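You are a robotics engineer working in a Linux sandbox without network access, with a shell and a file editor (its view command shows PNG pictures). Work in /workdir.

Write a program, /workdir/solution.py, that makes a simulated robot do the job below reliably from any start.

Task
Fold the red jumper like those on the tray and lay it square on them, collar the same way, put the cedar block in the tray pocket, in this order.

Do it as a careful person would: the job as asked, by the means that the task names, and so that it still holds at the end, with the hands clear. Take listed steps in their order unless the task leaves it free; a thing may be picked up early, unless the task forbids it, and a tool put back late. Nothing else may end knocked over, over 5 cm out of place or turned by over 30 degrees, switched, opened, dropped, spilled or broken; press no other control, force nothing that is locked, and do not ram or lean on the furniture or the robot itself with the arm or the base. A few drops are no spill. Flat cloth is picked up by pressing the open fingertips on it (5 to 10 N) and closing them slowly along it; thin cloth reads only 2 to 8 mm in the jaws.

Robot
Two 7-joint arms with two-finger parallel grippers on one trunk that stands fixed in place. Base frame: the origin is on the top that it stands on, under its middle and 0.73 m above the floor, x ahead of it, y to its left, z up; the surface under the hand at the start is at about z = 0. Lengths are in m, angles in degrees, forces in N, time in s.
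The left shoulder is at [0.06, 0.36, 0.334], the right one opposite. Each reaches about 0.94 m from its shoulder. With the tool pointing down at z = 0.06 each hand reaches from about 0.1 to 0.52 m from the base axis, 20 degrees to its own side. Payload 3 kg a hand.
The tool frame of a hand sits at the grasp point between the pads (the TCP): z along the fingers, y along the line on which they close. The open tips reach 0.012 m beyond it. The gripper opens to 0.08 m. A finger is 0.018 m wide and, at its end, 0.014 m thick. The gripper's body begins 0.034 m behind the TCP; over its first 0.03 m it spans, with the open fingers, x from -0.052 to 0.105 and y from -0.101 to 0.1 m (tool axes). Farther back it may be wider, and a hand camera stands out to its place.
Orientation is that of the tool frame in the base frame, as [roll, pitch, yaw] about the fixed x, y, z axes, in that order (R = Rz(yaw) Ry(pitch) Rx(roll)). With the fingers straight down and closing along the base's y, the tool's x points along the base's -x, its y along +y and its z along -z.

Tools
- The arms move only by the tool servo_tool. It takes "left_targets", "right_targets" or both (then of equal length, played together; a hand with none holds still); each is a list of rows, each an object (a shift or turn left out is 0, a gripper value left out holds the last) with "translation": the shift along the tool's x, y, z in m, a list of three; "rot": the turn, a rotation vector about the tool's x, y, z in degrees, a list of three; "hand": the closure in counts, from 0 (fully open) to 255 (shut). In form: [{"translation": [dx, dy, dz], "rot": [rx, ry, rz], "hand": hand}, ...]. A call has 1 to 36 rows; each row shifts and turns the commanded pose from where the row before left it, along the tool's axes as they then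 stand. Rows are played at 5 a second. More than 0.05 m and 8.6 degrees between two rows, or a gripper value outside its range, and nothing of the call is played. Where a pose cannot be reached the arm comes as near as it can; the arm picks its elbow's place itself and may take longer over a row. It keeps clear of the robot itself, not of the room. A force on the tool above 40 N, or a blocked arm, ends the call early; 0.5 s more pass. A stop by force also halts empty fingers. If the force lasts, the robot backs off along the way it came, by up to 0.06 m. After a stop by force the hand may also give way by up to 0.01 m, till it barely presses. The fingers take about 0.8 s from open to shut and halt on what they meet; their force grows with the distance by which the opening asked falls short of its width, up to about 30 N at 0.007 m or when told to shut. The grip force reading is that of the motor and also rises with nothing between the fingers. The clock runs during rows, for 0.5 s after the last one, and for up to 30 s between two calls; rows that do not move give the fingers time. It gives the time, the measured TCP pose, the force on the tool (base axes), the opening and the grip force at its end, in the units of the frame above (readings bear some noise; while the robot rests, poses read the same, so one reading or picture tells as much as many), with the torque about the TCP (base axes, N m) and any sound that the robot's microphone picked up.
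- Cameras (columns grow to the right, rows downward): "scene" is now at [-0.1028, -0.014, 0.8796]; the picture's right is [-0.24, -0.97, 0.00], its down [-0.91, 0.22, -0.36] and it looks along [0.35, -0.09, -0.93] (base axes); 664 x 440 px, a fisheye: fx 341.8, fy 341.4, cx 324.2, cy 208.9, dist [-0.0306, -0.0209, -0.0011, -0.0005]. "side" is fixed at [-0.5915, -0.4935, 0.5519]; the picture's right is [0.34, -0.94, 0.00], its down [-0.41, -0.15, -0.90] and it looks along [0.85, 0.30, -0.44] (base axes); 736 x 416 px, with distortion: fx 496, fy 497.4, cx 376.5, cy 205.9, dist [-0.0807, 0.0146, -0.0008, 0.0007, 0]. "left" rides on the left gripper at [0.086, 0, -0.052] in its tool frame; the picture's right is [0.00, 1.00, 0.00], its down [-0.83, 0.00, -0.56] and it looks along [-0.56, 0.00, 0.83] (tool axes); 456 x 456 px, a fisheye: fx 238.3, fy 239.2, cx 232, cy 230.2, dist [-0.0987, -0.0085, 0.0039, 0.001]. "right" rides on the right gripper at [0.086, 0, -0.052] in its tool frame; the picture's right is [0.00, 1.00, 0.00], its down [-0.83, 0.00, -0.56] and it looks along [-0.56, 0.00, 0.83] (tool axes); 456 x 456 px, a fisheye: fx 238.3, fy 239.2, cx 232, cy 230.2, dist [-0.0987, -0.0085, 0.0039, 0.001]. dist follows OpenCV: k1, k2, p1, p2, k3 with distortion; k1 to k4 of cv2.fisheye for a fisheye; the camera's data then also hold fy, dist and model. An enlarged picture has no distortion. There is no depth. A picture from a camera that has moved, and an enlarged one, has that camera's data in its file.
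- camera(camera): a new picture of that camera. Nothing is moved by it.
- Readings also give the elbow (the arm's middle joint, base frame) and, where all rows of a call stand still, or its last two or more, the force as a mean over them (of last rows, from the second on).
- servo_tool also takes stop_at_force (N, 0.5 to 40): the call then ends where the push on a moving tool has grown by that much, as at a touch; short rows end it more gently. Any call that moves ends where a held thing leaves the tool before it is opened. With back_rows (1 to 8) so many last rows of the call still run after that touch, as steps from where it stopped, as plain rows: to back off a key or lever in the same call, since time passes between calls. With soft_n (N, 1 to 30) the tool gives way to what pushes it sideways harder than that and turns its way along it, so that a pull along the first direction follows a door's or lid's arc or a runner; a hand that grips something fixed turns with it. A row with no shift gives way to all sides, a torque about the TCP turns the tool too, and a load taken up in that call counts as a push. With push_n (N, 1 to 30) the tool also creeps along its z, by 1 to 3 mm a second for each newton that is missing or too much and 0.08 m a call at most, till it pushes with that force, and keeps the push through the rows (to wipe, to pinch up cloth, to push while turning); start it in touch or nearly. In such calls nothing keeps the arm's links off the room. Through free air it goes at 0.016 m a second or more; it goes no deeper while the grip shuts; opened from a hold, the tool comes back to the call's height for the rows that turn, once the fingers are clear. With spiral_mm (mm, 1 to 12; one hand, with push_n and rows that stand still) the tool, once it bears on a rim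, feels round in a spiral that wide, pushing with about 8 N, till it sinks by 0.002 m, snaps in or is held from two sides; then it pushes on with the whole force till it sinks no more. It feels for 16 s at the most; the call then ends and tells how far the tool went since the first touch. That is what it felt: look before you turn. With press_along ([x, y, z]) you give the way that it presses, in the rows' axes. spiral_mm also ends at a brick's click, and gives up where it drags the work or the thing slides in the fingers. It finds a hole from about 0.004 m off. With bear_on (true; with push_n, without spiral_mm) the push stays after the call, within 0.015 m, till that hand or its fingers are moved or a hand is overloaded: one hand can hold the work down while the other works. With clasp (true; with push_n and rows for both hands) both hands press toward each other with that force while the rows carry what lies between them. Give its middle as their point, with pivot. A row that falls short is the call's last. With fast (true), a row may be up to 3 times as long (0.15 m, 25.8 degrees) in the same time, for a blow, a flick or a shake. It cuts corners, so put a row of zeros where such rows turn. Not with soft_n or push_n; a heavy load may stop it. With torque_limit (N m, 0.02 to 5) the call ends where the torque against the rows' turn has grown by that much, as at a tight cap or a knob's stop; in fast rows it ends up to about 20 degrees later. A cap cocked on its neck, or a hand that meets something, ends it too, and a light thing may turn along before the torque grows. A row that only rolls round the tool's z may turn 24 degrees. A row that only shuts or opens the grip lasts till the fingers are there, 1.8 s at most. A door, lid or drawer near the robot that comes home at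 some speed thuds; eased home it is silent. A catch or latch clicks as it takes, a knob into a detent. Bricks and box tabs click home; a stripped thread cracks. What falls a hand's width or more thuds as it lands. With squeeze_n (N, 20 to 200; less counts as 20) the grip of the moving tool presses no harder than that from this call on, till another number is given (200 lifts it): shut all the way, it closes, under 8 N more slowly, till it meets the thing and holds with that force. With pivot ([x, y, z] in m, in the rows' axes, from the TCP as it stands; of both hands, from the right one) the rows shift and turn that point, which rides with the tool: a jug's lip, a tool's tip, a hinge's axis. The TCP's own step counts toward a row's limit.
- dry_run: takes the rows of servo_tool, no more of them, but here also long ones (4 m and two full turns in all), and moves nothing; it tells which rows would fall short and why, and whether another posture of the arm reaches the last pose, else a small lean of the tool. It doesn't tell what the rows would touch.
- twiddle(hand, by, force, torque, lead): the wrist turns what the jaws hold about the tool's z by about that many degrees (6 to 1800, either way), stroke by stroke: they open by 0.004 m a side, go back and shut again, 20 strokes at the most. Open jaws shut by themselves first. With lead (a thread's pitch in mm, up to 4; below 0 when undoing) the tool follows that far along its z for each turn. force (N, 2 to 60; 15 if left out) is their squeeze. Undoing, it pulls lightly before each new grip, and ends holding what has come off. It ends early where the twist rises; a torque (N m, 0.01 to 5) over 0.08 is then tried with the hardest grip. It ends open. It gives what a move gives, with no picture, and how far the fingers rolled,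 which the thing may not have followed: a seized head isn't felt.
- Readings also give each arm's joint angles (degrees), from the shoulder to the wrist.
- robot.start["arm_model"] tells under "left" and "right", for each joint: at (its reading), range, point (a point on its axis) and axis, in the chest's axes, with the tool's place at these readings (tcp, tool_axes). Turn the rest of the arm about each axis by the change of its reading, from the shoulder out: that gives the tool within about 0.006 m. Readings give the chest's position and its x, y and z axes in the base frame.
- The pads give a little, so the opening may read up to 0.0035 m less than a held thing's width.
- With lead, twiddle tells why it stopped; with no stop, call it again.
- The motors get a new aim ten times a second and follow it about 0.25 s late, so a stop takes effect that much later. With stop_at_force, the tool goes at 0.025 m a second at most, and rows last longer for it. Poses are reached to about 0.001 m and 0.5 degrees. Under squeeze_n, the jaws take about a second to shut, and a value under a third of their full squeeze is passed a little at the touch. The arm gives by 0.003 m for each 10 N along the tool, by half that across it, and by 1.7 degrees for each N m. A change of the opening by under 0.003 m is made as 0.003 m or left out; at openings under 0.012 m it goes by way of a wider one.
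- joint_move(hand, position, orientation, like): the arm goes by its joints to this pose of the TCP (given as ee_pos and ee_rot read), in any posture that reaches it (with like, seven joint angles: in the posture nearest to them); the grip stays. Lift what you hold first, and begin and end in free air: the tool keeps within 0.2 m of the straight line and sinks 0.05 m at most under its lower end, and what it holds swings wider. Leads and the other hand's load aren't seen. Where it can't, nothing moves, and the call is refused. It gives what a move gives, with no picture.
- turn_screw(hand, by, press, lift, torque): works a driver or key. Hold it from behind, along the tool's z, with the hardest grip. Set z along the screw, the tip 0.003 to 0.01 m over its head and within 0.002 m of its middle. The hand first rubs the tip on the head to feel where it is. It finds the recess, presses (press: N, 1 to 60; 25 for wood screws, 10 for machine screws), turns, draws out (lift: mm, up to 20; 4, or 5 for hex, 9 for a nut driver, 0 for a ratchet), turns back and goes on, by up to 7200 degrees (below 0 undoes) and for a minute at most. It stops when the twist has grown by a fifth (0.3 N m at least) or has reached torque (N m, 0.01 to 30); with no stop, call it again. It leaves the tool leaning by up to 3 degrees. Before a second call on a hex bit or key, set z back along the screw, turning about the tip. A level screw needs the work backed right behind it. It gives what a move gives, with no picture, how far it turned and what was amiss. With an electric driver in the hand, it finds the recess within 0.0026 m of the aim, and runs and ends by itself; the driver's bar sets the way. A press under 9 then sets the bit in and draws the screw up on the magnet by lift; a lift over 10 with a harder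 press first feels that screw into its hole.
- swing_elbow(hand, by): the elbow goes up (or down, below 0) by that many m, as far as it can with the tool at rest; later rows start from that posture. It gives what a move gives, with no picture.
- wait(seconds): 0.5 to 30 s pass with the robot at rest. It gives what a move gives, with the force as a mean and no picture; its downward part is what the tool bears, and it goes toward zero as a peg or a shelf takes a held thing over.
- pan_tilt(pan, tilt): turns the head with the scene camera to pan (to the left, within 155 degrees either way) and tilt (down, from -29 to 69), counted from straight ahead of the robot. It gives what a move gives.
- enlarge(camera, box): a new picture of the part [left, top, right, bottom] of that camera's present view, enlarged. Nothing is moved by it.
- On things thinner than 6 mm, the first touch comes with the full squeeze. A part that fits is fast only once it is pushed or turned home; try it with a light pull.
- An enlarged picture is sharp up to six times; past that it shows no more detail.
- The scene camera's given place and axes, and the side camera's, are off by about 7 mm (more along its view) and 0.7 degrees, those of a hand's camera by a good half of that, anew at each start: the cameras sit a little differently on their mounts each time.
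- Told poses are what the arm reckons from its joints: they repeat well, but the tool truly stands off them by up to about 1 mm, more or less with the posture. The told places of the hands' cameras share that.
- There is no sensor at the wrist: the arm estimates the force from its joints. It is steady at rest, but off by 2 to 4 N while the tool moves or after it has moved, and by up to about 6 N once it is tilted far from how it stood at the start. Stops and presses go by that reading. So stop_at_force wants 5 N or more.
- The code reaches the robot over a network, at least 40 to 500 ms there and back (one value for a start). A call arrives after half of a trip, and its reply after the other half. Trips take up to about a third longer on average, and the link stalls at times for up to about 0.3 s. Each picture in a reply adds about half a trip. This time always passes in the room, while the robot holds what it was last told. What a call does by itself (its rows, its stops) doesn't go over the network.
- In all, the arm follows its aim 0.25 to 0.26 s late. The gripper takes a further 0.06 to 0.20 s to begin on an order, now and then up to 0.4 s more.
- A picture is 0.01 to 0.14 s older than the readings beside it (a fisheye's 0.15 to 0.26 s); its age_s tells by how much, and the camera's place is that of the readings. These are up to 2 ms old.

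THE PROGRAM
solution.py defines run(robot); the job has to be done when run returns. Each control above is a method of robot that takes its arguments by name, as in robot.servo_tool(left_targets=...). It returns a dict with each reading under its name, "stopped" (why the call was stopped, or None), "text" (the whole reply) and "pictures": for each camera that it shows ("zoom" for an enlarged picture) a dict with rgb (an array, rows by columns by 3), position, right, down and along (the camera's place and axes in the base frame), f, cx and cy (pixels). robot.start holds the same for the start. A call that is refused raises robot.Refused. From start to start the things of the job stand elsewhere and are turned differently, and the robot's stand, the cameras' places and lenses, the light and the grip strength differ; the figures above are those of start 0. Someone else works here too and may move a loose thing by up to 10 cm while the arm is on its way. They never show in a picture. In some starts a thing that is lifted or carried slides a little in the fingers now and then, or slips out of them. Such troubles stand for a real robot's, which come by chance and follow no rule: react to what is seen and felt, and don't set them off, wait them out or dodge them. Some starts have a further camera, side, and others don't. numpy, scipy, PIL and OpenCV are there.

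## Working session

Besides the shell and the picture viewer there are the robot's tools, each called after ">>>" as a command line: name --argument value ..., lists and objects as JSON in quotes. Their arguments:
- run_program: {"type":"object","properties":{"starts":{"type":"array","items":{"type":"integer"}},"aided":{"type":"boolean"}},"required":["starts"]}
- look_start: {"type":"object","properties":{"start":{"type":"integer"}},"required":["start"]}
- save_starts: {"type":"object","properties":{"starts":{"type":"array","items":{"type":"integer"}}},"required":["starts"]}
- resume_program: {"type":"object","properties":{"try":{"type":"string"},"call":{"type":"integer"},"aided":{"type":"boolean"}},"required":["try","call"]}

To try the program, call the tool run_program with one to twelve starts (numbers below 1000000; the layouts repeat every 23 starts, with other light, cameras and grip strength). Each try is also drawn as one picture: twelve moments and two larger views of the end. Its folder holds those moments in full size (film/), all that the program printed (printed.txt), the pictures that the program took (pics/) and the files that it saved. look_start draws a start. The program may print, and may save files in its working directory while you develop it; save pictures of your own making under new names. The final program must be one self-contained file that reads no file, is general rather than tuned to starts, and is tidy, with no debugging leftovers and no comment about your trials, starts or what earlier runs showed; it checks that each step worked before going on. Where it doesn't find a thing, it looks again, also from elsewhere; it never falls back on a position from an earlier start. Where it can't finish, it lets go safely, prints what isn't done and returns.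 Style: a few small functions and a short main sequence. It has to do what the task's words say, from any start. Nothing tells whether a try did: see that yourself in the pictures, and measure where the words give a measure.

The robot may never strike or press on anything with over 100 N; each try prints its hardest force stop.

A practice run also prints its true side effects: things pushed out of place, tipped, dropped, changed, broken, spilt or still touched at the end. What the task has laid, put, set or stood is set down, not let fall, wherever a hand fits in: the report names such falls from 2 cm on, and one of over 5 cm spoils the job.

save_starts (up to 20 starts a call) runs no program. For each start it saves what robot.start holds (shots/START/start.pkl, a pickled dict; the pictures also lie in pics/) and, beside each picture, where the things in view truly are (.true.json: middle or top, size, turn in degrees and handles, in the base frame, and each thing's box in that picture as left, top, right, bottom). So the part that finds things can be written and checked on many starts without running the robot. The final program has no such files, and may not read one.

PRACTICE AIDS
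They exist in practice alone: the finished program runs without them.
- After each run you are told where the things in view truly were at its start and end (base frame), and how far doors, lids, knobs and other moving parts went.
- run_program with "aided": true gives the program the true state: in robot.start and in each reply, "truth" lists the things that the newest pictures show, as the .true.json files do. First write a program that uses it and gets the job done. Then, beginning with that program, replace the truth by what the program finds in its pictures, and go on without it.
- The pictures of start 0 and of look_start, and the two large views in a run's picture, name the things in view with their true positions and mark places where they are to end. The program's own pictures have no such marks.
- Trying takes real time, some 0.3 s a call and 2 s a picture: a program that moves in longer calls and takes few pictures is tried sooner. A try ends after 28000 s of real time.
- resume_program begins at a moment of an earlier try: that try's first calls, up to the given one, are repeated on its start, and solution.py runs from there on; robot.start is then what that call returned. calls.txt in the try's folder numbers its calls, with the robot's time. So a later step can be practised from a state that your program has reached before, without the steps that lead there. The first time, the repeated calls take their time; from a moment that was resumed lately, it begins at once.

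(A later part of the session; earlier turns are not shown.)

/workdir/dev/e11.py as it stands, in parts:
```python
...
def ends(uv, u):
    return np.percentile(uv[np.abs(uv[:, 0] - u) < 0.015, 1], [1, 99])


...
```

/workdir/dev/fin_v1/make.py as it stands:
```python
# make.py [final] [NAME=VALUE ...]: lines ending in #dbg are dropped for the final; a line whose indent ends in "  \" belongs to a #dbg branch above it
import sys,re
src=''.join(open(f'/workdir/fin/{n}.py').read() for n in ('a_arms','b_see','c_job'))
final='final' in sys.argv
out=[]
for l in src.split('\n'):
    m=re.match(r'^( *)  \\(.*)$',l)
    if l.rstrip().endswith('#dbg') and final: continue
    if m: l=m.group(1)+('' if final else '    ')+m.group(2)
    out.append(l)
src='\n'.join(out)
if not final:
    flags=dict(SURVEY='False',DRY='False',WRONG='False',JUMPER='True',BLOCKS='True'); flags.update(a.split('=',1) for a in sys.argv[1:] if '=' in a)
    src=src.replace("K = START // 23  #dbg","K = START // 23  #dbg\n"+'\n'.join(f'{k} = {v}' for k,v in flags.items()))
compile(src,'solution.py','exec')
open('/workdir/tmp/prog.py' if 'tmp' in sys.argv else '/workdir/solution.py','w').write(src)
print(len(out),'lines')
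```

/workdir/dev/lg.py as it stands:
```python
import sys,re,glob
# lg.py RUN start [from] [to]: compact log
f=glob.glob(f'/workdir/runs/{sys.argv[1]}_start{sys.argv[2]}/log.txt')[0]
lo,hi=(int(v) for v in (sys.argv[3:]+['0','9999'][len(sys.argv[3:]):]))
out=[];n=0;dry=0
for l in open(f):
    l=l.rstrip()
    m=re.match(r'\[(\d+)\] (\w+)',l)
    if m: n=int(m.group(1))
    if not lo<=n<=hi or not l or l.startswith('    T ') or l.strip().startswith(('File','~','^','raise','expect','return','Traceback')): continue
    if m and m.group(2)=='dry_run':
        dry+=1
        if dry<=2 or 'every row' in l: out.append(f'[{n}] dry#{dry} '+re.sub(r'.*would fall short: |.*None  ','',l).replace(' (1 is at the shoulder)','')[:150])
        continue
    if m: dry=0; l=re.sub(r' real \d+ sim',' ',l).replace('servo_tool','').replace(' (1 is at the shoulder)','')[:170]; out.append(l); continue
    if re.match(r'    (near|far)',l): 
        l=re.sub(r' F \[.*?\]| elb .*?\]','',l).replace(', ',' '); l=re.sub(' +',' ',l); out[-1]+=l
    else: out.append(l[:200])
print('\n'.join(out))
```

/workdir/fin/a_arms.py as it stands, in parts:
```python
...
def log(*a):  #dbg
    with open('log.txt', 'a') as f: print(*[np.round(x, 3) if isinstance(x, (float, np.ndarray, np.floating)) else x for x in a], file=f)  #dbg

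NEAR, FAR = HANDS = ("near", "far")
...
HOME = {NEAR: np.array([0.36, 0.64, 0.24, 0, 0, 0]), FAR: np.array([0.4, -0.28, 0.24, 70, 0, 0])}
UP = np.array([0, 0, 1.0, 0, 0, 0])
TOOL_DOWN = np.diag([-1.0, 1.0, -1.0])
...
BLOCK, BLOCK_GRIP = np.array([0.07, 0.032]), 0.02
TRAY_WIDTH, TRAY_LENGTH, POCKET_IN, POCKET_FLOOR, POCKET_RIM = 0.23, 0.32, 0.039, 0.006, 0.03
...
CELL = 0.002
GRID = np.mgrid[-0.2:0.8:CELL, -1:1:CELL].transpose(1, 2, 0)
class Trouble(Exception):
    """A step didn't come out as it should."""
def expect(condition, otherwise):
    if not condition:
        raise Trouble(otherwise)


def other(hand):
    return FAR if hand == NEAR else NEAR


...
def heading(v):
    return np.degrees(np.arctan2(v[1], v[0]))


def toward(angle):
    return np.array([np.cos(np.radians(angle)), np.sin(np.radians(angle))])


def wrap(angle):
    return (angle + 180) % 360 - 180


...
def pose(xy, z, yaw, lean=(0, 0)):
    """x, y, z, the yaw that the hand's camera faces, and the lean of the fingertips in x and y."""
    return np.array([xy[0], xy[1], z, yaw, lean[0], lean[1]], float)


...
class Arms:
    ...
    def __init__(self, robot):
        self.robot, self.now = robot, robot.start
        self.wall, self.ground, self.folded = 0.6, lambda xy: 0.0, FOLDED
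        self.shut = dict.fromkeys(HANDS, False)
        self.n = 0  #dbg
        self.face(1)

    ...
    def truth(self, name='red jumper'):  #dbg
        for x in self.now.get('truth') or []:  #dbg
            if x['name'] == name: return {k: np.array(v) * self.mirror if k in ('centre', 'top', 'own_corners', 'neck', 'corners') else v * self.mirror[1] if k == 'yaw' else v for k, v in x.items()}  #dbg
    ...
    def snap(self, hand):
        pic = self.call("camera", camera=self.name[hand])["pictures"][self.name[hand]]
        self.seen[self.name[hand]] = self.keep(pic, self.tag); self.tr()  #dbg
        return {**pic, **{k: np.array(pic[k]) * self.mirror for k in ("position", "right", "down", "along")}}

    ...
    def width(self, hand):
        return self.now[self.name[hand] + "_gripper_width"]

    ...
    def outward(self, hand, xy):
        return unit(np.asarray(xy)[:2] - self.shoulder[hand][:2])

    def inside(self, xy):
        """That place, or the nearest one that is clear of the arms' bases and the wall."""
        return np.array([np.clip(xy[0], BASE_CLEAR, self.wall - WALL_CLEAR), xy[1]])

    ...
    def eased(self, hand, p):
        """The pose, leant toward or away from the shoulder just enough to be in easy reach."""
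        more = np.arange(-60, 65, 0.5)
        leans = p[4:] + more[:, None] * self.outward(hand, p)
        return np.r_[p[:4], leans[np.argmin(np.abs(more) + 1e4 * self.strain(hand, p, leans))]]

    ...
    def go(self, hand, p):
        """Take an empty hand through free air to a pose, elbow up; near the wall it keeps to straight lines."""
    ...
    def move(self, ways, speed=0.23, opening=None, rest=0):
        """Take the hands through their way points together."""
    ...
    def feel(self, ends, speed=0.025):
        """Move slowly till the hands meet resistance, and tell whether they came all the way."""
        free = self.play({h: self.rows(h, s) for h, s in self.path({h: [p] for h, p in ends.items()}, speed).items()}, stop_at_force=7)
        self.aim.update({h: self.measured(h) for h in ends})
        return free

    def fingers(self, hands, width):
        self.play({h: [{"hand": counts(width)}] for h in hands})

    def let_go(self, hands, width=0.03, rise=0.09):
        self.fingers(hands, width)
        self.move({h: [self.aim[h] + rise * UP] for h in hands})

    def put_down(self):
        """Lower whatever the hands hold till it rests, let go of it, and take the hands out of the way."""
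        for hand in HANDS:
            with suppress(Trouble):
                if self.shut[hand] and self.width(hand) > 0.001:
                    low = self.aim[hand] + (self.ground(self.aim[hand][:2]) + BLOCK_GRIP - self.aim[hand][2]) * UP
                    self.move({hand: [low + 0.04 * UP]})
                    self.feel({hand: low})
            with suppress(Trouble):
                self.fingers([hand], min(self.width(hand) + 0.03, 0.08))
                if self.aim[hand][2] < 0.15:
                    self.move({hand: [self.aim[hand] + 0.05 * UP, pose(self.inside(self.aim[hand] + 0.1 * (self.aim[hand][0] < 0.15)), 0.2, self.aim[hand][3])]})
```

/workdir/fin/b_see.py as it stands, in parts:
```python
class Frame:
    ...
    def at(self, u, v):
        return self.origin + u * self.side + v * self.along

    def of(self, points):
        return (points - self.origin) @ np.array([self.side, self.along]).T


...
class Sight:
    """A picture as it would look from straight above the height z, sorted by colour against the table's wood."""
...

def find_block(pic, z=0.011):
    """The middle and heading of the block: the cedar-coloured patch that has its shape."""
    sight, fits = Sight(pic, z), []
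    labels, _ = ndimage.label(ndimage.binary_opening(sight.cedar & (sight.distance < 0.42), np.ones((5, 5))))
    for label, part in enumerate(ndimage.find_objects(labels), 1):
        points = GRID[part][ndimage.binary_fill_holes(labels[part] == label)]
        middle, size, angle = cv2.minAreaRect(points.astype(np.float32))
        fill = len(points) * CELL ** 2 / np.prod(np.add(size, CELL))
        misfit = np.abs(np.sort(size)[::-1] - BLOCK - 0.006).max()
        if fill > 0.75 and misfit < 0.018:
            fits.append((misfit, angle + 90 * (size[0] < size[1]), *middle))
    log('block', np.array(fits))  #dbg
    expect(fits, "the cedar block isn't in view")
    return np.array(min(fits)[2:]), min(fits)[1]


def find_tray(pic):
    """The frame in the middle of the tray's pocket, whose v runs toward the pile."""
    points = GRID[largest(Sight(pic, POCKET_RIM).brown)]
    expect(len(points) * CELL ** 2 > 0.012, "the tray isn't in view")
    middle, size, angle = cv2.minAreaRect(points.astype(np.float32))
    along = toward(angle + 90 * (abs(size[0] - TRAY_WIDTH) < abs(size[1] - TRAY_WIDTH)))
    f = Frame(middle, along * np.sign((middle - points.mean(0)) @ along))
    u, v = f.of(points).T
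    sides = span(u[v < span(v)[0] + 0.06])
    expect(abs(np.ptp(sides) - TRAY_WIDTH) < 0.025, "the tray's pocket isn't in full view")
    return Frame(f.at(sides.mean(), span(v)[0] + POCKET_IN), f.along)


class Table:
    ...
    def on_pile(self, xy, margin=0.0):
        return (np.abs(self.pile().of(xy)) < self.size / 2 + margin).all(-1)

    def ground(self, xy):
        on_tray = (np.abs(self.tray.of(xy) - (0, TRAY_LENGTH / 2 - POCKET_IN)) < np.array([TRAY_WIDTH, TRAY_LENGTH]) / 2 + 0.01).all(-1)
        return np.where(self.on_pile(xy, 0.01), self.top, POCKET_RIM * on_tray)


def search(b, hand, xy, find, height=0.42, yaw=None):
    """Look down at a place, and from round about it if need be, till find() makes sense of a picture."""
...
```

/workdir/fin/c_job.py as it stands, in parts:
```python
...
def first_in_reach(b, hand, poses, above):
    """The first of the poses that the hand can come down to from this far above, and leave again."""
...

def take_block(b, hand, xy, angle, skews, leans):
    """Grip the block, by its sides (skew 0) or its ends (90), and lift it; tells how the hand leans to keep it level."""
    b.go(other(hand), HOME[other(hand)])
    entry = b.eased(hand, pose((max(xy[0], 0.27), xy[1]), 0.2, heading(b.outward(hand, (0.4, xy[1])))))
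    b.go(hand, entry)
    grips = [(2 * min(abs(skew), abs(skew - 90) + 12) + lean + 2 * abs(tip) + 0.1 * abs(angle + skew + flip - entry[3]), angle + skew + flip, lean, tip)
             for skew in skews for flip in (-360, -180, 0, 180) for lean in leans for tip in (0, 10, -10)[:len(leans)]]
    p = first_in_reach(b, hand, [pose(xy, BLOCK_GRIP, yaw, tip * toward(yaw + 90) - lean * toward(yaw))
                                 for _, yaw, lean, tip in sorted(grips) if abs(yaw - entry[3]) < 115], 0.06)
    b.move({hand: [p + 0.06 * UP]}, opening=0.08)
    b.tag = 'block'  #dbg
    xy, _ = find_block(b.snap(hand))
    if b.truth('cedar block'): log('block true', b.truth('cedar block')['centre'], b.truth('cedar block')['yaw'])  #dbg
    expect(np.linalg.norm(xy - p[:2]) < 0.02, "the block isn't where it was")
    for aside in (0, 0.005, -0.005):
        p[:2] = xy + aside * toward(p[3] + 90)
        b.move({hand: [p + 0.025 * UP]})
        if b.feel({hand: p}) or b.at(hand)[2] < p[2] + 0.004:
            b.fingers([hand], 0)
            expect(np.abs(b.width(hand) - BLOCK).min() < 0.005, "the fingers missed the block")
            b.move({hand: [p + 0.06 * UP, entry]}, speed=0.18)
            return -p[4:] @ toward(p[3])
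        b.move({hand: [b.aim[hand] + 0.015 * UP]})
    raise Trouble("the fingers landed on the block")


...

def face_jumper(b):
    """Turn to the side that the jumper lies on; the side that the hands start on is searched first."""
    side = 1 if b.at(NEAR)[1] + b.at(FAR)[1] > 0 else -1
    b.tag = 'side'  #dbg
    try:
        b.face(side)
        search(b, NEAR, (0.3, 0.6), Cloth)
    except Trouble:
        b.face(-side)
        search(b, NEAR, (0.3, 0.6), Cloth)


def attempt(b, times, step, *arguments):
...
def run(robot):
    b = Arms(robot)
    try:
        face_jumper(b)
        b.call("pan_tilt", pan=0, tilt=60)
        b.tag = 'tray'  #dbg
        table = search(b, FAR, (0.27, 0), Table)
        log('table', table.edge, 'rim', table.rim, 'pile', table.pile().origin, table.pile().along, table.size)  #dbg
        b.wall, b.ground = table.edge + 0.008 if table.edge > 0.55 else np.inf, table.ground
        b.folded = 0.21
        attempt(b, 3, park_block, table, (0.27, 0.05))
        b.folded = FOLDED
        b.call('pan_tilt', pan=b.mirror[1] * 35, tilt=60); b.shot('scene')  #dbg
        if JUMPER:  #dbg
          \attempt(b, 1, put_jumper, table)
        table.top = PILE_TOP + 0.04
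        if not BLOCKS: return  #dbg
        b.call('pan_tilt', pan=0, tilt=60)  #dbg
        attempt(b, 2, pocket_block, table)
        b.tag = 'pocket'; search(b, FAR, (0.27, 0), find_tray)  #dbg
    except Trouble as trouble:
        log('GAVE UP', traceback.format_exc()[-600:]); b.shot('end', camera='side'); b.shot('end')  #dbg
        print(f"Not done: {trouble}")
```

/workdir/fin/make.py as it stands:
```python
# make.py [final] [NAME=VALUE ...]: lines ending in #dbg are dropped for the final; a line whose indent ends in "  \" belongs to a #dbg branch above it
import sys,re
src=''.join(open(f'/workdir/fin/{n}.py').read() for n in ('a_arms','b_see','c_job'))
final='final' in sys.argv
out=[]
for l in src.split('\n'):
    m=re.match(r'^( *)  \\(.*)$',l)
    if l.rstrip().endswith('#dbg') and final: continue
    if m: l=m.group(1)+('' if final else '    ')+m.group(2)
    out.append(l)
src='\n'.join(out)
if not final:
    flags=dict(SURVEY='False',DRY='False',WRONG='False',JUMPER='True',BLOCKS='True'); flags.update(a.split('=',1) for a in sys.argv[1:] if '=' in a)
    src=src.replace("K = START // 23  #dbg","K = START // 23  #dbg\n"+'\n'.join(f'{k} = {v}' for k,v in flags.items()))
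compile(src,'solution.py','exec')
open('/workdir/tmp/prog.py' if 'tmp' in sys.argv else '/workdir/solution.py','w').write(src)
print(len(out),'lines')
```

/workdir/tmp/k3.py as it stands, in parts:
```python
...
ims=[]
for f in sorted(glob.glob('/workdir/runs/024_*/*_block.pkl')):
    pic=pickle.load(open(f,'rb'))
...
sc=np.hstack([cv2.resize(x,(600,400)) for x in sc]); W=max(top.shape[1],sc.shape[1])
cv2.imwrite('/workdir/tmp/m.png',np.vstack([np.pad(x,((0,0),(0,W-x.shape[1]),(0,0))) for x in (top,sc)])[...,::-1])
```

```bash
cd /workdir; python3 - <<'E'
import re
def sub(f,a,b):
    s=open(f).read(); assert s.count(a)==1,(f,a,s.count(a)); open(f,'w').write(s.replace(a,b))
A,B,C='fin/a_arms.py','fin/b_see.py','fin/c_job.py'
sub(A,'UP = np.array([0, 0, 1.0','AWAY = {NEAR: HOME[NEAR], FAR: np.array([0.28, -0.66, 0.3, 0, 0, 0])}\nUP = np.array([0, 0, 1.0')
s=open(A).read(); i=s.index('    def put_down(self):')
s=s[:i]+'''    def put_down(self):
        """Set whatever the hands hold down on a free place, and draw them back."""
        for hand in (FAR, NEAR):
            with suppress(Trouble):
                if self.shut[hand] and self.width(hand) > (0.001 if hand == NEAR else 0.02):
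                    here = self.aim[hand]
                    low = pose(self.free[hand], BLOCK_GRIP, here[3], here[4:])
                    self.move({hand: [here + max(0.2 - here[2], 0) * UP, low + 0.18 * UP, low + 0.04 * UP]})
                    self.feel({hand: low})
            with suppress(Trouble):
                self.fingers([hand], min(self.width(hand) + 0.03, 0.08))
                if self.aim[hand][2] < 0.18:
                    here = self.aim[hand]
                    self.move({hand: [here + 0.05 * UP, pose(self.inside(here + 0.1 * (here[0] < 0.15)), 0.22, here[3])]})
'''
open(A,'w').write(s)
sub(A,"        self.shut = dict.fromkeys(HANDS, False)\n","        self.shut, self.free = dict.fromkeys(HANDS, False), dict(HOME)\n")
s=open(B).read(); i=s.index('def find_block'); j=s.index('def find_tray')
s=s[:i]+'''def find_block(pic, table):
    """The place of the cedar-coloured patch that has the block's shape, as a pose with its heading as the yaw."""
    fits = []
    for floor in (0, table.top):
        sight = Sight(pic, floor + 0.011)
        labels, _ = ndimage.label(ndimage.binary_opening(sight.cedar & (sight.distance < 0.42), np.ones((5, 5))))
        for label, part in enumerate(ndimage.find_objects(labels), 1):
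            points = GRID[part][ndimage.binary_fill_holes(labels[part] == label)]
            middle, size, angle = cv2.minAreaRect(points.astype(np.float32))
            fill = len(points) * CELL ** 2 / np.prod(np.add(size, CELL))
            misfit = np.abs(np.sort(size)[::-1] - BLOCK - 0.006).max()
            if fill > 0.75 and misfit < 0.02 and table.on_pile(middle) == (floor > 0):
                fits.append((misfit, *middle, floor, angle + 90 * (size[0] < size[1])))
    log('block', np.array(fits))  #dbg
    expect(fits, "the cedar block isn't in view")
    _, x, y, floor, angle = min(fits)
    return pose((x, y), floor + BLOCK_GRIP, angle)


'''+s[j:]
open(B,'w').write(s)
s=open(C).read(); i=s.index('def take_block'); j=s.index('def face_jumper')
s=s[:i]+'''def look_for_block(b, table, near):
    b.tag = 'blockview'  #dbg
    return search(b, FAR, near, lambda pic: find_block(pic, table))


def take_block(b, table, hand, block, skews, leans):
    """Grip the block, by its sides (skew 0) or its ends (90), and lift it; tells how the hand leans to keep it level."""
    b.go(other(hand), AWAY[other(hand)])
    entry = b.eased(hand, pose((max(block[0], 0.27), block[1]), 0.2, heading(b.outward(hand, (0.4, block[1])))))
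    b.go(hand, entry)
    grips = [(2 * min(abs(skew), abs(skew - 90) + 12) + lean + 2 * abs(tip) + 0.1 * abs(yaw - entry[3]), yaw, lean, tip)
             for skew in skews for yaw in block[3] + skew + np.array([-360, -180, 0, 180]) if abs(yaw - entry[3]) < 115
             for lean in leans for tip in (0, 10, -10)[:len(leans)]]
    p = first_in_reach(b, hand, [pose(block, block[2], yaw, tip * toward(yaw + 90) - lean * toward(yaw))
                                 for _, yaw, lean, tip in sorted(grips)], 0.06)
    b.move({hand: [p + 0.06 * UP]}, opening=0.08)
    b.tag = 'block'  #dbg
    block = find_block(b.snap(hand), table)
    if b.truth('cedar block'): log('block true', b.truth('cedar block')['centre'], b.truth('cedar block')['yaw'])  #dbg
    expect(np.linalg.norm(block[:3] - p[:3]) < 0.02, "the block isn't where it was")
    for aside in (0, 0.005, -0.005):
        p[:2] = block[:2] + aside * toward(p[3] + 90)
        b.move({hand: [p + 0.025 * UP]})
        if b.feel({hand: p}) or b.at(hand)[2] < p[2] + 0.004:
            b.fingers([hand], 0)
            expect(b.width(hand) > 0.015, "the fingers missed the block")
            b.move({hand: [p + 0.06 * UP, entry]}, speed=0.18)
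            return -p[4:] @ toward(p[3])
        b.move({hand: [b.aim[hand] + 0.015 * UP]})
    raise Trouble("the fingers landed on the block")


def set_block(b, hand, places):
    """Carry the block to the first of the poses that is in reach, lower it till it stands, and let go."""
    p = first_in_reach(b, hand, places, 0.14)
    b.move({hand: [p + 0.14 * UP, p + 0.035 * UP]}, speed=0.18)
    expect(b.width(hand) > 0.015, "the block slipped out")
    b.feel({hand: p - 0.002 * UP})
    expect(b.at(hand)[2] < p[2] + 0.008, "the block didn't come down all the way")
    b.let_go([hand], min(b.width(hand) + 0.025, 0.08), 0.14)


def park_block(b, table, block=None):
    """Move the block out of the jumper's way, to where it is easy to take by its ends."""
    block = look_for_block(b, table, (0.27, 0.05)) if block is None else block
    hand = NEAR if block[1] > min(0, 0.15 - 1.3 * block[0]) else FAR
    lean = take_block(b, table, hand, block, (0, 15, -15, 30, -30, 40, -40, 90), range(0, 45, 5))
    yaws = b.aim[hand][3] + np.array([0, 30, -30, 60, -60, 90, -90, 120])
    set_block(b, hand, [pose(table.park, BLOCK_GRIP, yaw, -lean * toward(yaw)) for yaw in yaws])


def pocket_block(b, table):
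    """Take the block by its ends, set it down in the tray's pocket and see that it lies there."""
    block = look_for_block(b, table, table.park)
    if table.in_pocket(block[:2]):
        return
    if np.linalg.norm(block[:2] - table.park) > 0.04:
        park_block(b, table, block)
        block = look_for_block(b, table, table.park)
    take_block(b, table, NEAR, block, [90], [0])
    yaw = wrap(heading(table.tray.along) + 90) - 90
    set_block(b, NEAR, [pose(table.tray.at(u, 0), BLOCK_GRIP + POCKET_FLOOR, yaw + turn) for turn in (0, 12, -12) for u in (0, -0.04, 0.04)])
    expect(table.in_pocket(look_for_block(b, table, b.inside(table.tray.origin))[:2]), "the block isn't in the pocket")


'''+s[j:]
s=s.replace("attempt(b, 3, park_block, table, (0.27, 0.05))","attempt(b, 4, park_block, table)").replace("attempt(b, 2, pocket_block, table)\n        b.tag = 'pocket'; search(b, FAR, (0.27, 0), find_tray)  #dbg\n","attempt(b, 4, pocket_block, table)\n")
s=s.replace("        b.folded = 0.21\n","        b.free = {NEAR: (0.33, 0.5), FAR: table.park}\n        b.folded = 0.21\n")
open(C,'w').write(s)
sub(B,"    def ground(self, xy):",'''    def in_pocket(self, xy):
        return (np.abs(self.tray.of(xy)) < (0.085, 0.022)).all()

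    def ground(self, xy):''')
E
python3 fin/make.py JUMPER=False
```

```text
897 lines
```

```bash
cd /workdir; sed -i 's/b.free = {NEAR: (0.33, 0.5), FAR: table.park}/b.free = {NEAR: (0.33, table.rim + 0.22), FAR: table.park}/' fin/c_job.py; python3 fin/make.py JUMPER=False
```

```text
897 lines
```

>>> run_program --starts '[0,1,5,9,13,14,18,21,8,19,26,12]' --aided true

```text
start 0: the program ran to its end; ended at 106 s after 71 calls; force stops 0; side effects: none; picture: runs/025_start0/film.png
truly, at the start (base frame, m): red jumper middle [0.144, -0.689, 0.023], its own corners (two of the hem, then the upper outer ends) [[0.121, -0.622, 0.003], [0.22, -0.787, 0.003], [0.138, -0.76, 0.035], [0.118, -0.665, 0.001]], the middle of its top edge [0.207, -0.698, 0.004], 19% lying open; cedar block middle [0.006, -0.122, 0.011], turned 39.0 degrees; tray pocket top [0.372, -0.019, 0.006], turned -111.0 degrees; knitwear tray middle [0.259, 0.025, 0.015], turned -111.0 degrees
truly, at the end (base frame, m): red jumper middle [0.144, -0.689, 0.023], its own corners (two of the hem, then the upper outer ends) [[0.121, -0.622, 0.003], [0.22, -0.787, 0.003], [0.138, -0.76, 0.035], [0.118, -0.665, 0.001]], the middle of its top edge [0.207, -0.698, 0.004], 19% lying open; cedar block middle [0.368, -0.019, 0.017], turned 68.0 degrees; tray pocket top [0.372, -0.019, 0.006], turned -111.0 degrees

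start 1: the program ran to its end; ended at 197 s after 100 calls; force stops 0; side effects: none; picture: runs/025_start1/film.png
truly, at the start (base frame, m): red jumper middle [0.163, -0.692, 0.023], its own corners (two of the hem, then the upper outer ends) [[0.114, -0.642, 0.003], [0.275, -0.747, 0.003], [0.189, -0.759, 0.035], [0.13, -0.682, 0.001]], the middle of its top edge [0.224, -0.673, 0.004], 19% lying open; cedar block middle [0.013, -0.156, 0.011], turned 9.0 degrees; tray pocket top [0.369, 0.094, 0.006], turned -90.0 degrees
truly, at the end (base frame, m): red jumper middle [0.163, -0.692, 0.023], its own corners (two of the hem, then the upper outer ends) [[0.114, -0.642, 0.003], [0.275, -0.747, 0.003], [0.189, -0.759, 0.035], [0.13, -0.682, 0.001]], the middle of its top edge [0.224, -0.673, 0.004], 19% lying open; cedar block middle [0.367, 0.094, 0.017], turned 90.0 degrees; tray pocket top [0.369, 0.094, 0.006], turned -90.0 degrees; folded grey jumper middle [0.19, 0.09, 0.044], turned -89.0 degrees; knitwear tray middle [0.248, 0.095, 0.015], turned -90.0 degrees; folded cream jumper middle [0.196, 0.098, 0.019], turned -92.0 degrees
Not done: the block isn't where it was

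start 5: the program ran to its end; ended at 112 s after 59 calls; force stops 0; side effects: none; picture: runs/025_start5/film.png
truly, at the start (base frame, m): red jumper middle [0.126, -0.657, 0.023], its own corners (two of the hem, then the upper outer ends) [[0.093, -0.595, 0.003], [0.217, -0.742, 0.003], [0.131, -0.729, 0.035], [0.097, -0.638, 0.001]], the middle of its top edge [0.189, -0.656, 0.004], 19% lying open; cedar block middle [0.004, -0.183, 0.011], turned 82.0 degrees; tray pocket top [0.383, -0.03, 0.006], turned -93.0 degrees; knitwear tray middle [0.262, -0.023, 0.015], turned -93.0 degrees; folded grey jumper middle [0.204, -0.025, 0.044], turned -92.0 degrees; folded cream jumper middle [0.213, -0.017, 0.019], turned -95.0 degrees
truly, at the end (base frame, m): red jumper middle [0.126, -0.657, 0.023], its own corners (two of the hem, then the upper outer ends) [[0.093, -0.595, 0.003], [0.217, -0.742, 0.003], [0.131, -0.729, 0.035], [0.097, -0.638, 0.001]], the middle of its top edge [0.189, -0.656, 0.004], 19% lying open; cedar block middle [0.379, -0.028, 0.017], turned 87.0 degrees; tray pocket top [0.383, -0.03, 0.006], turned -93.0 degrees; folded grey jumper middle [0.204, -0.025, 0.044], turned -92.0 degrees; knitwear tray middle [0.262, -0.023, 0.015], turned -93.0 degrees

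start 9: the program ran to its end; ended at 119 s after 59 calls; force stops 0; side effects: none; picture: runs/025_start9/film.png
truly, at the start (base frame, m): red jumper middle [0.181, -0.647, 0.023], its own corners (two of the hem, then the upper outer ends) [[0.169, -0.578, 0.003], [0.24, -0.756, 0.003], [0.163, -0.717, 0.035], [0.159, -0.62, 0.001]], the middle of its top edge [0.241, -0.666, 0.004], 19% lying open; cedar block middle [0.031, -0.15, 0.011], turned 177.0 degrees; tray pocket top [0.35, 0.006, 0.006], turned -91.0 degrees; knitwear tray middle [0.229, 0.007, 0.015], turned -91.0 degrees; folded grey jumper middle [0.171, 0.002, 0.044], turned -89.0 degrees; folded cream jumper middle [0.177, 0.01, 0.019], turned -92.0 degrees
truly, at the end (base frame, m): red jumper middle [0.181, -0.647, 0.023], its own corners (two of the hem, then the upper outer ends) [[0.169, -0.578, 0.003], [0.24, -0.756, 0.003], [0.163, -0.717, 0.035], [0.159, -0.62, 0.001]], the middle of its top edge [0.241, -0.666, 0.004], 19% lying open; cedar block middle [0.354, 0.002, 0.017], turned -91.0 degrees; tray pocket top [0.35, 0.006, 0.006], turned -91.0 degrees; folded grey jumper middle [0.171, 0.002, 0.044], turned -89.0 degrees; knitwear tray middle [0.229, 0.007, 0.015], turned -91.0 degrees

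start 13: the program ran to its end; ended at 113 s after 53 calls; force stops 0; side effects: none; picture: runs/025_start13/film.png
truly, at the start (base frame, m): red jumper middle [0.056, -0.617, 0.023], its own corners (two of the hem, then the upper outer ends) [[0.022, -0.556, 0.003], [0.148, -0.701, 0.003], [0.062, -0.689, 0.035], [0.026, -0.599, 0.001]], the middle of its top edge [0.119, -0.615, 0.004], 19% lying open; cedar block middle [0.006, -0.107, 0.011], turned -84.0 degrees; tray pocket top [0.384, -0.019, 0.006], turned -83.0 degrees; knitwear tray middle [0.263, -0.033, 0.015], turned -83.0 degrees; folded grey jumper middle [0.206, -0.046, 0.044], turned -82.0 degrees; folded cream jumper middle [0.209, -0.03, 0.019], turned -84.0 degrees
truly, at the end (base frame, m): red jumper middle [0.056, -0.617, 0.023], its own corners (two of the hem, then the upper outer ends) [[0.022, -0.556, 0.003], [0.148, -0.701, 0.003], [0.062, -0.689, 0.035], [0.026, -0.599, 0.001]], the middle of its top edge [0.119, -0.615, 0.004], 19% lying open; cedar block middle [0.384, -0.012, 0.017], turned -83.0 degrees; tray pocket top [0.384, -0.019, 0.006], turned -83.0 degrees; folded grey jumper middle [0.206, -0.046, 0.044], turned -82.0 degrees; knitwear tray middle [0.263, -0.033, 0.015], turned -83.0 degrees; folded cream jumper middle [0.209, -0.03, 0.019], turned -84.0 degrees

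start 14: the program ran to its end; ended at 121 s after 65 calls; force stops 0; side effects: none; picture: runs/025_start14/film.png
truly, at the start (base frame, m): red jumper middle [0.149, -0.587, 0.023], its own corners (two of the hem, then the upper outer ends) [[0.107, -0.531, 0.003], [0.252, -0.657, 0.003], [0.165, -0.657, 0.035], [0.118, -0.573, 0.001]], the middle of its top edge [0.212, -0.576, 0.004], 19% lying open; cedar block middle [0.034, -0.174, 0.011], turned -56.0 degrees; tray pocket top [0.396, -0.024, 0.006], turned -78.0 degrees; knitwear tray middle [0.278, -0.05, 0.015], turned -78.0 degrees
truly, at the end (base frame, m): red jumper middle [0.149, -0.587, 0.023], its own corners (two of the hem, then the upper outer ends) [[0.107, -0.531, 0.003], [0.252, -0.657, 0.003], [0.165, -0.657, 0.035], [0.118, -0.573, 0.001]], the middle of its top edge [0.212, -0.576, 0.004], 19% lying open; cedar block middle [0.402, -0.03, 0.017], turned -76.0 degrees; tray pocket top [0.396, -0.024, 0.006], turned -78.0 degrees; knitwear tray middle [0.278, -0.05, 0.015], turned -78.0 degrees; folded grey jumper middle [0.222, -0.067, 0.044], turned -77.0 degrees; folded cream jumper middle [0.223, -0.046, 0.019], turned -79.0 degrees

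start 18: the program ran to its end; ended at 154 s after 67 calls; force stops 0; side effects: none; picture: runs/025_start18/film.png
truly, at the start (base frame, m): red jumper middle [0.098, -0.665, 0.023], its own corners (two of the hem, then the upper outer ends) [[0.056, -0.609, 0.003], [0.201, -0.735, 0.003], [0.114, -0.735, 0.035], [0.067, -0.651, 0.001]], the middle of its top edge [0.161, -0.654, 0.004], 19% lying open; cedar block middle [0.013, -0.188, 0.011], turned -63.0 degrees; tray pocket top [0.368, 0.154, 0.006], turned -69.0 degrees
truly, at the end (base frame, m): red jumper middle [0.098, -0.665, 0.023], its own corners (two of the hem, then the upper outer ends) [[0.056, -0.609, 0.003], [0.201, -0.735, 0.003], [0.114, -0.735, 0.035], [0.067, -0.651, 0.001]], the middle of its top edge [0.161, -0.654, 0.004], 19% lying open; cedar block middle [0.381, 0.351, 0.011], turned 116.0 degrees; tray pocket top [0.368, 0.154, 0.006], turned -69.0 degrees; knitwear tray middle [0.254, 0.111, 0.015], turned -69.0 degrees; folded grey jumper middle [0.202, 0.086, 0.044], turned -68.0 degrees; folded cream jumper middle [0.202, 0.105, 0.019], turned -71.0 degrees
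Not done: the right hand can't get there with the block

start 21: the program ran to its end; ended at 162 s after 93 calls; force stops 0; side effects: none; picture: runs/025_start21/film.png
truly, at the start (base frame, m): red jumper middle [0.085, -0.594, 0.023], its own corners (two of the hem, then the upper outer ends) [[0.048, -0.535, 0.003], [0.183, -0.672, 0.003], [0.096, -0.665, 0.035], [0.055, -0.577, 0.001]], the middle of its top edge [0.149, -0.589, 0.004], 19% lying open; cedar block middle [-0.004, -0.186, 0.011], turned -44.0 degrees; tray pocket top [0.377, 0.033, 0.006], turned -77.0 degrees; knitwear tray middle [0.259, 0.005, 0.015], turned -77.0 degrees
truly, at the end (base frame, m): red jumper middle [0.085, -0.594, 0.023], its own corners (two of the hem, then the upper outer ends) [[0.048, -0.535, 0.003], [0.183, -0.672, 0.003], [0.096, -0.665, 0.035], [0.055, -0.577, 0.001]], the middle of its top edge [0.149, -0.589, 0.004], 19% lying open; cedar block middle [0.383, 0.032, 0.017], turned -78.0 degrees; tray pocket top [0.377, 0.033, 0.006], turned -77.0 degrees; folded grey jumper middle [0.204, -0.013, 0.044], turned -76.0 degrees; knitwear tray middle [0.259, 0.005, 0.015], turned -77.0 degrees; folded cream jumper middle [0.205, 0.008, 0.019], turned -78.0 degrees
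Not done: the cedar block isn't in view

start 8: the program ran to its end; ended at 86 s after 47 calls; force stops 0; side effects: none; picture: runs/025_start8/film.png
truly, at the start (base frame, m): red jumper middle [0.258, 0.582, 0.023], its own corners (two of the hem, then the upper outer ends) [[0.291, 0.521, 0.003], [0.166, 0.667, 0.003], [0.252, 0.654, 0.035], [0.287, 0.564, 0.001]], the middle of its top edge [0.194, 0.581, 0.004], 19% lying open; cedar block middle [0.339, 0.055, 0.011], turned 35.0 degrees; tray pocket top [0.112, -0.125, 0.006], turned 88.0 degrees; folded grey jumper middle [0.291, -0.126, 0.044], turned 89.0 degrees; folded cream jumper middle [0.284, -0.133, 0.019], turned 87.0 degrees
truly, at the end (base frame, m): red jumper middle [0.258, 0.582, 0.023], its own corners (two of the hem, then the upper outer ends) [[0.291, 0.521, 0.003], [0.166, 0.667, 0.003], [0.252, 0.654, 0.035], [0.287, 0.564, 0.001]], the middle of its top edge [0.194, 0.581, 0.004], 19% lying open; cedar block middle [0.116, -0.122, 0.017], turned 87.0 degrees; tray pocket top [0.112, -0.125, 0.006], turned 88.0 degrees; folded grey jumper middle [0.291, -0.126, 0.044], turned 89.0 degrees; folded cream jumper middle [0.284, -0.133, 0.019], turned 87.0 degrees; knitwear tray middle [0.233, -0.129, 0.015], turned 88.0 degrees

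start 19: the program ran to its end; ended at 107 s after 60 calls; force stops 0; side effects: none; picture: runs/025_start19/film.png
truly, at the start (base frame, m): red jumper middle [0.216, 0.577, 0.023], its own corners (two of the hem, then the upper outer ends) [[0.257, 0.52, 0.003], [0.114, 0.649, 0.003], [0.201, 0.647, 0.035], [0.248, 0.563, 0.001]], the middle of its top edge [0.153, 0.567, 0.004], 19% lying open; cedar block middle [0.376, 0.154, 0.011], turned 99.0 degrees; tray pocket top [0.111, -0.036, 0.006], turned 87.0 degrees; folded grey jumper middle [0.29, -0.041, 0.044], turned 88.0 degrees; folded cream jumper middle [0.282, -0.048, 0.019], turned 85.0 degrees
truly, at the end (base frame, m): red jumper middle [0.216, 0.577, 0.023], its own corners (two of the hem, then the upper outer ends) [[0.257, 0.52, 0.003], [0.114, 0.649, 0.003], [0.201, 0.647, 0.035], [0.248, 0.563, 0.001]], the middle of its top edge [0.153, 0.567, 0.004], 19% lying open; cedar block middle [0.111, -0.074, 0.017], turned -93.0 degrees; tray pocket top [0.111, -0.036, 0.006], turned 87.0 degrees; folded grey jumper middle [0.29, -0.041, 0.044], turned 88.0 degrees; folded cream jumper middle [0.282, -0.048, 0.019], turned 85.0 degrees; knitwear tray middle [0.232, -0.043, 0.015], turned 87.0 degrees

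start 26: the program ran to its end; ended at 108 s after 61 calls; force stops 0; side effects: none; picture: runs/025_start26/film.png
truly, at the start (base frame, m): red jumper middle [0.287, 0.67, 0.023], its own corners (two of the hem, then the upper outer ends) [[0.311, 0.604, 0.003], [0.208, 0.766, 0.003], [0.291, 0.741, 0.035], [0.313, 0.647, 0.001]], the middle of its top edge [0.223, 0.677, 0.004], 19% lying open; cedar block middle [0.371, 0.134, 0.011], turned 21.0 degrees; tray pocket top [0.12, -0.032, 0.006], turned 83.0 degrees; folded grey jumper middle [0.299, -0.048, 0.044], turned 84.0 degrees; folded cream jumper middle [0.291, -0.055, 0.019], turned 82.0 degrees; knitwear tray middle [0.241, -0.046, 0.015], turned 83.0 degrees
truly, at the end (base frame, m): red jumper middle [0.287, 0.67, 0.023], its own corners (two of the hem, then the upper outer ends) [[0.311, 0.604, 0.003], [0.208, 0.766, 0.003], [0.291, 0.741, 0.035], [0.313, 0.647, 0.001]], the middle of its top edge [0.223, 0.677, 0.004], 19% lying open; cedar block middle [0.13, -0.066, 0.017], turned 83.0 degrees; tray pocket top [0.12, -0.032, 0.006], turned 83.0 degrees; folded grey jumper middle [0.299, -0.048, 0.044], turned 84.0 degrees; folded cream jumper middle [0.291, -0.055, 0.019], turned 82.0 degrees; knitwear tray middle [0.241, -0.046, 0.015], turned 83.0 degrees

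start 12: the program ran to its end; ended at 94 s after 50 calls; force stops 0; side effects: none; picture: runs/025_start12/film.png
truly, at the start (base frame, m): red jumper middle [0.232, 0.577, 0.023], its own corners (two of the hem, then the upper outer ends) [[0.287, 0.534, 0.003], [0.114, 0.618, 0.003], [0.198, 0.64, 0.035], [0.266, 0.572, 0.001]], the middle of its top edge [0.174, 0.551, 0.004], 19% lying open; cedar block middle [0.37, 0.164, 0.011], turned 79.0 degrees; tray pocket top [0.134, -0.065, 0.006], turned 85.0 degrees; folded grey jumper middle [0.313, -0.076, 0.044], turned 86.0 degrees; folded cream jumper middle [0.304, -0.083, 0.019], turned 83.0 degrees; knitwear tray middle [0.255, -0.076, 0.015], turned 85.0 degrees
truly, at the end (base frame, m): red jumper middle [0.232, 0.577, 0.023], its own corners (two of the hem, then the upper outer ends) [[0.287, 0.534, 0.003], [0.114, 0.618, 0.003], [0.198, 0.64, 0.035], [0.266, 0.572, 0.001]], the middle of its top edge [0.174, 0.551, 0.004], 19% lying open; cedar block middle [0.131, -0.065, 0.017], turned -95.0 degrees; tray pocket top [0.134, -0.065, 0.006], turned 85.0 degrees; folded grey jumper middle [0.313, -0.076, 0.044], turned 86.0 degrees; folded cream jumper middle [0.304, -0.083, 0.019], turned 83.0 degrees; knitwear tray middle [0.255, -0.076, 0.015], turned 85.0 degrees
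```

```bash
cd /workdir; python3 dev/lg.py 025 18 36 50 | cut -c1-220; python3 dev/lg.py 025 1 48 70 | grep -v "joint_move" | cut -c1-150 | head -24; ls runs/025_start21/*.pkl runs/025_start1/*.pkl | sed 's/.*start//' | tr '\n' ' '
```

```text
[36] joint_move  80.2 near [ 0.378 -0.348 0.2 ] [-64. 0. -1.] w 0.0566 q [65 51 1 61 -1 67 2]
TROUBLE ne 804, in take_block
    p = first_in_reach(b, hand, [pose(block, block[2], yaw, tip * toward(yaw + 90) - lean * toward(yaw))
                                 for _, yaw, lean, tip in sorted(grips)], 0.06)
<run_path>.Trouble: the right hand can't get there with the block
[37]   81.2 far [ 0.279 -0.66 0.3 ] [0. 0. 0.] w 0.08 q [-26 -32 -27 152 -16 59 -41]
[38]   82.3 near [ 0.379 -0.348 0.2 ] [-64. 0. -1.] w 0.0796 q [65 51 1 61 -1 67 2]
[39]   87.7 near [0.359 0.639 0.241] [0. 0. 0.] w 0.0796 q [9 -26 -53 150 -27 50 -23]
[40] joint_move  90.2 near [0.36 0.64 0.24] [0. 0. 0.] w 0.0796 q [-43 -16 0 151 0 45 -43]
[41] joint_move  92.9 far [ 0.38 -0.287 0.342] [ 90. -4. -21.] w 0.08 q [38 -34 -13 147 -24 81 -55]
block [[ 0.006  0.379 -0.349  0.    63.435]]
[43] joint_move  96.2 far [ 0.279 -0.66 0.3 ] [0. 0. 0.] w 0.08 q [-26 -32 -27 152 -16 59 -41]
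[44]   101.7 near [ 0.378 -0.349 0.2 ] [-64. 0. -1.] w 0.0796 q [44 58 41 58 -36 73 15]
[45] joint_move  103.8 near [ 0.378 -0.349 0.2 ] [-64. 0. -1.] w 0.0796 q [65 51 2 60 -1 68 2]
TROUBLE ne 804, in take_block
    p = first_in_reach(b, hand, [pose(block, block[2], yaw, tip * toward(yaw + 90) - lean * toward(yaw))
                                 for _, yaw, lean, tip in sorted(grips)], 0.06)
<run_path>.Trouble: the right hand can't get there with the block
[46]   104.8 far [ 0.28 -0.66 0.3 ] [0. 0. 0.] w 0.08 q [-26 -32 -27 152 -16 58 -40]
[47]   105.8 near [ 0.378 -0.349 0.2 ] [-64. 0. -1.] w 0.0796 q [65 51 2 60 -2 68 2]
[48]   111.1 near [0.361 0.64 0.239] [0. 0. 0.] w 0.0796 q [9 -25 -53 150 -26 49 -23]
[49] joint_move  113.6 near [0.36 0.64 0.24] [0. 0. 0.] w 0.0796 q [-43 -16 0 151 0 45 -43]
[50] joint_move  116.4 far [ 0.38 -0.286 0.342] [ 90. -4. -21.] w 0.08 q [38 -34 -13 148 -24 80 -55]
block [[ 0.005  0.378 -0.348  0.    63.435]]
[48]   105.0 near [ 0.368 -0.096 0.167] [-180. 0. 0.] w 0.0801 q [40 15 16 127 -6 39 -120]
[49]   111.3 near [0.362 0.64 0.24 ] [0. 0. 0.] w 0.0801 q [-25 -16 -18 151 -7 45 -38]
block []
NOT FOUND e cedar block isn't in view")
<run_path>.Trouble: the cedar block isn't in view
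block []
NOT FOUND e cedar block isn't in view")
<run_path>.Trouble: the cedar block isn't in view
block []
NOT FOUND e cedar block isn't in view")
<run_path>.Trouble: the cedar block isn't in view
block []
NOT FOUND e cedar block isn't in view")
<run_path>.Trouble: the cedar block isn't in view
TROUBLE    return search(b, FAR, near, lambda pic: find_block(pic, table))
<run_path>.Trouble: the cedar block isn't in view
[59]   128.1 far [0.369 0.168 0.342] [ 90. -0. -20.] w 0.0801 q [65 23 -2 84 -8 91 -26]
[60]   129.4 near [0.36 0.64 0.24] [0. 0. 0.] w 0.0801 q [-43 -16 0 151 0 45 -43]
block []
NOT FOUND e cedar block isn't in view")
<run_path>.Trouble: the cedar block isn't in view
block []
NOT FOUND e cedar block isn't in view")
<run_path>.Trouble: the cedar block isn't in view
1/005_side.pkl 1/009_tray.pkl 1/011_blockview.pkl 1/017_block.pkl 1/028_scene.pkl 1/033_blockview.pkl 1/039_block.pkl 1/052_blockview.pkl 1/054_blockview.pkl 1/056_blockview.pkl 1/058_blockview.pkl 1/062_blockview.pkl 1/064_blockview.pkl 1/066_blockview.pkl 1/068_blockview.pkl 1/072_blockview.pkl 1/074_blockview.pkl 1/076_blockview.pkl 1/078_blockview.pkl 1/083_blockview.pkl 1/085_blockview.pkl 1/087_blockview.pkl 1/089_blockview.pkl 1/095_block.pkl 1/099_end.pkl 1/100_end.pkl 21/005_side.pkl 21/009_tray.pkl 21/011_blockview.pkl 21/017_block.pkl 21/028_scene.pkl 21/033_blockview.pkl 21/039_block.pkl 21/053_blockview.pkl 21/055_blockview.pkl 21/057_blockview.pkl 21/059_blockview.pkl 21/063_blockview.pkl 21/065_blockview.pkl 21/067_blockview.pkl 21/069_blockview.pkl 21/073_blockview.pkl 21/075_blockview.pkl 21/077_blockview.pkl 21/079_blockview.pkl 21/083_blockview.pkl 21/085_blockview.pkl 21/087_blockview.pkl 21/089_blockview.pkl 21/092_end.pkl 21/093_end.pkl 
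```

```bash
cd /workdir; python3 fin/make.py tmp; cat > dev/tb3.py <<'E'
import os,sys,glob,pickle
os.chdir('/workdir/tmp'); exec(open('/workdir/tmp/prog.py').read())
ims=[]
for f in sys.argv[1:]:
    pic=pickle.load(open('/workdir/runs/'+f,'rb')); t=pic['all']['cedar block']
    s=Sight(pic,0.011); i,j=((t['centre'][:2]-GRID[0,0])/CELL).astype(int); sl=np.s_[max(i-60,0):i+60,j-80:j+80]
    a=s.rgb[sl]; m=np.dstack([s.cedar[sl]*255,s.brown[sl]*255,s.grey[sl]*255]).astype(np.uint8)
    w=np.repeat(np.clip((s.warm[sl]+0.1)*600,0,255)[...,None],3,2).astype(np.uint8); l=np.repeat(np.clip((s.light[sl]+1.5)*140,0,255)[...,None],3,2).astype(np.uint8)
    ims.append(cv2.resize(np.hstack([a,m,w,l]),None,fx=2,fy=2,interpolation=cv2.INTER_NEAREST))
cv2.imwrite('/workdir/tmp/m.png',np.vstack(ims)[...,::-1])
E
python3 dev/tb3.py 025_start1/052_blockview.pkl 025_start21/053_blockview.pkl $(cd runs; ls 025_start19/*blockview.pkl | tail -1) 024_start12/016_block.pkl
```

```text
897 lines
```

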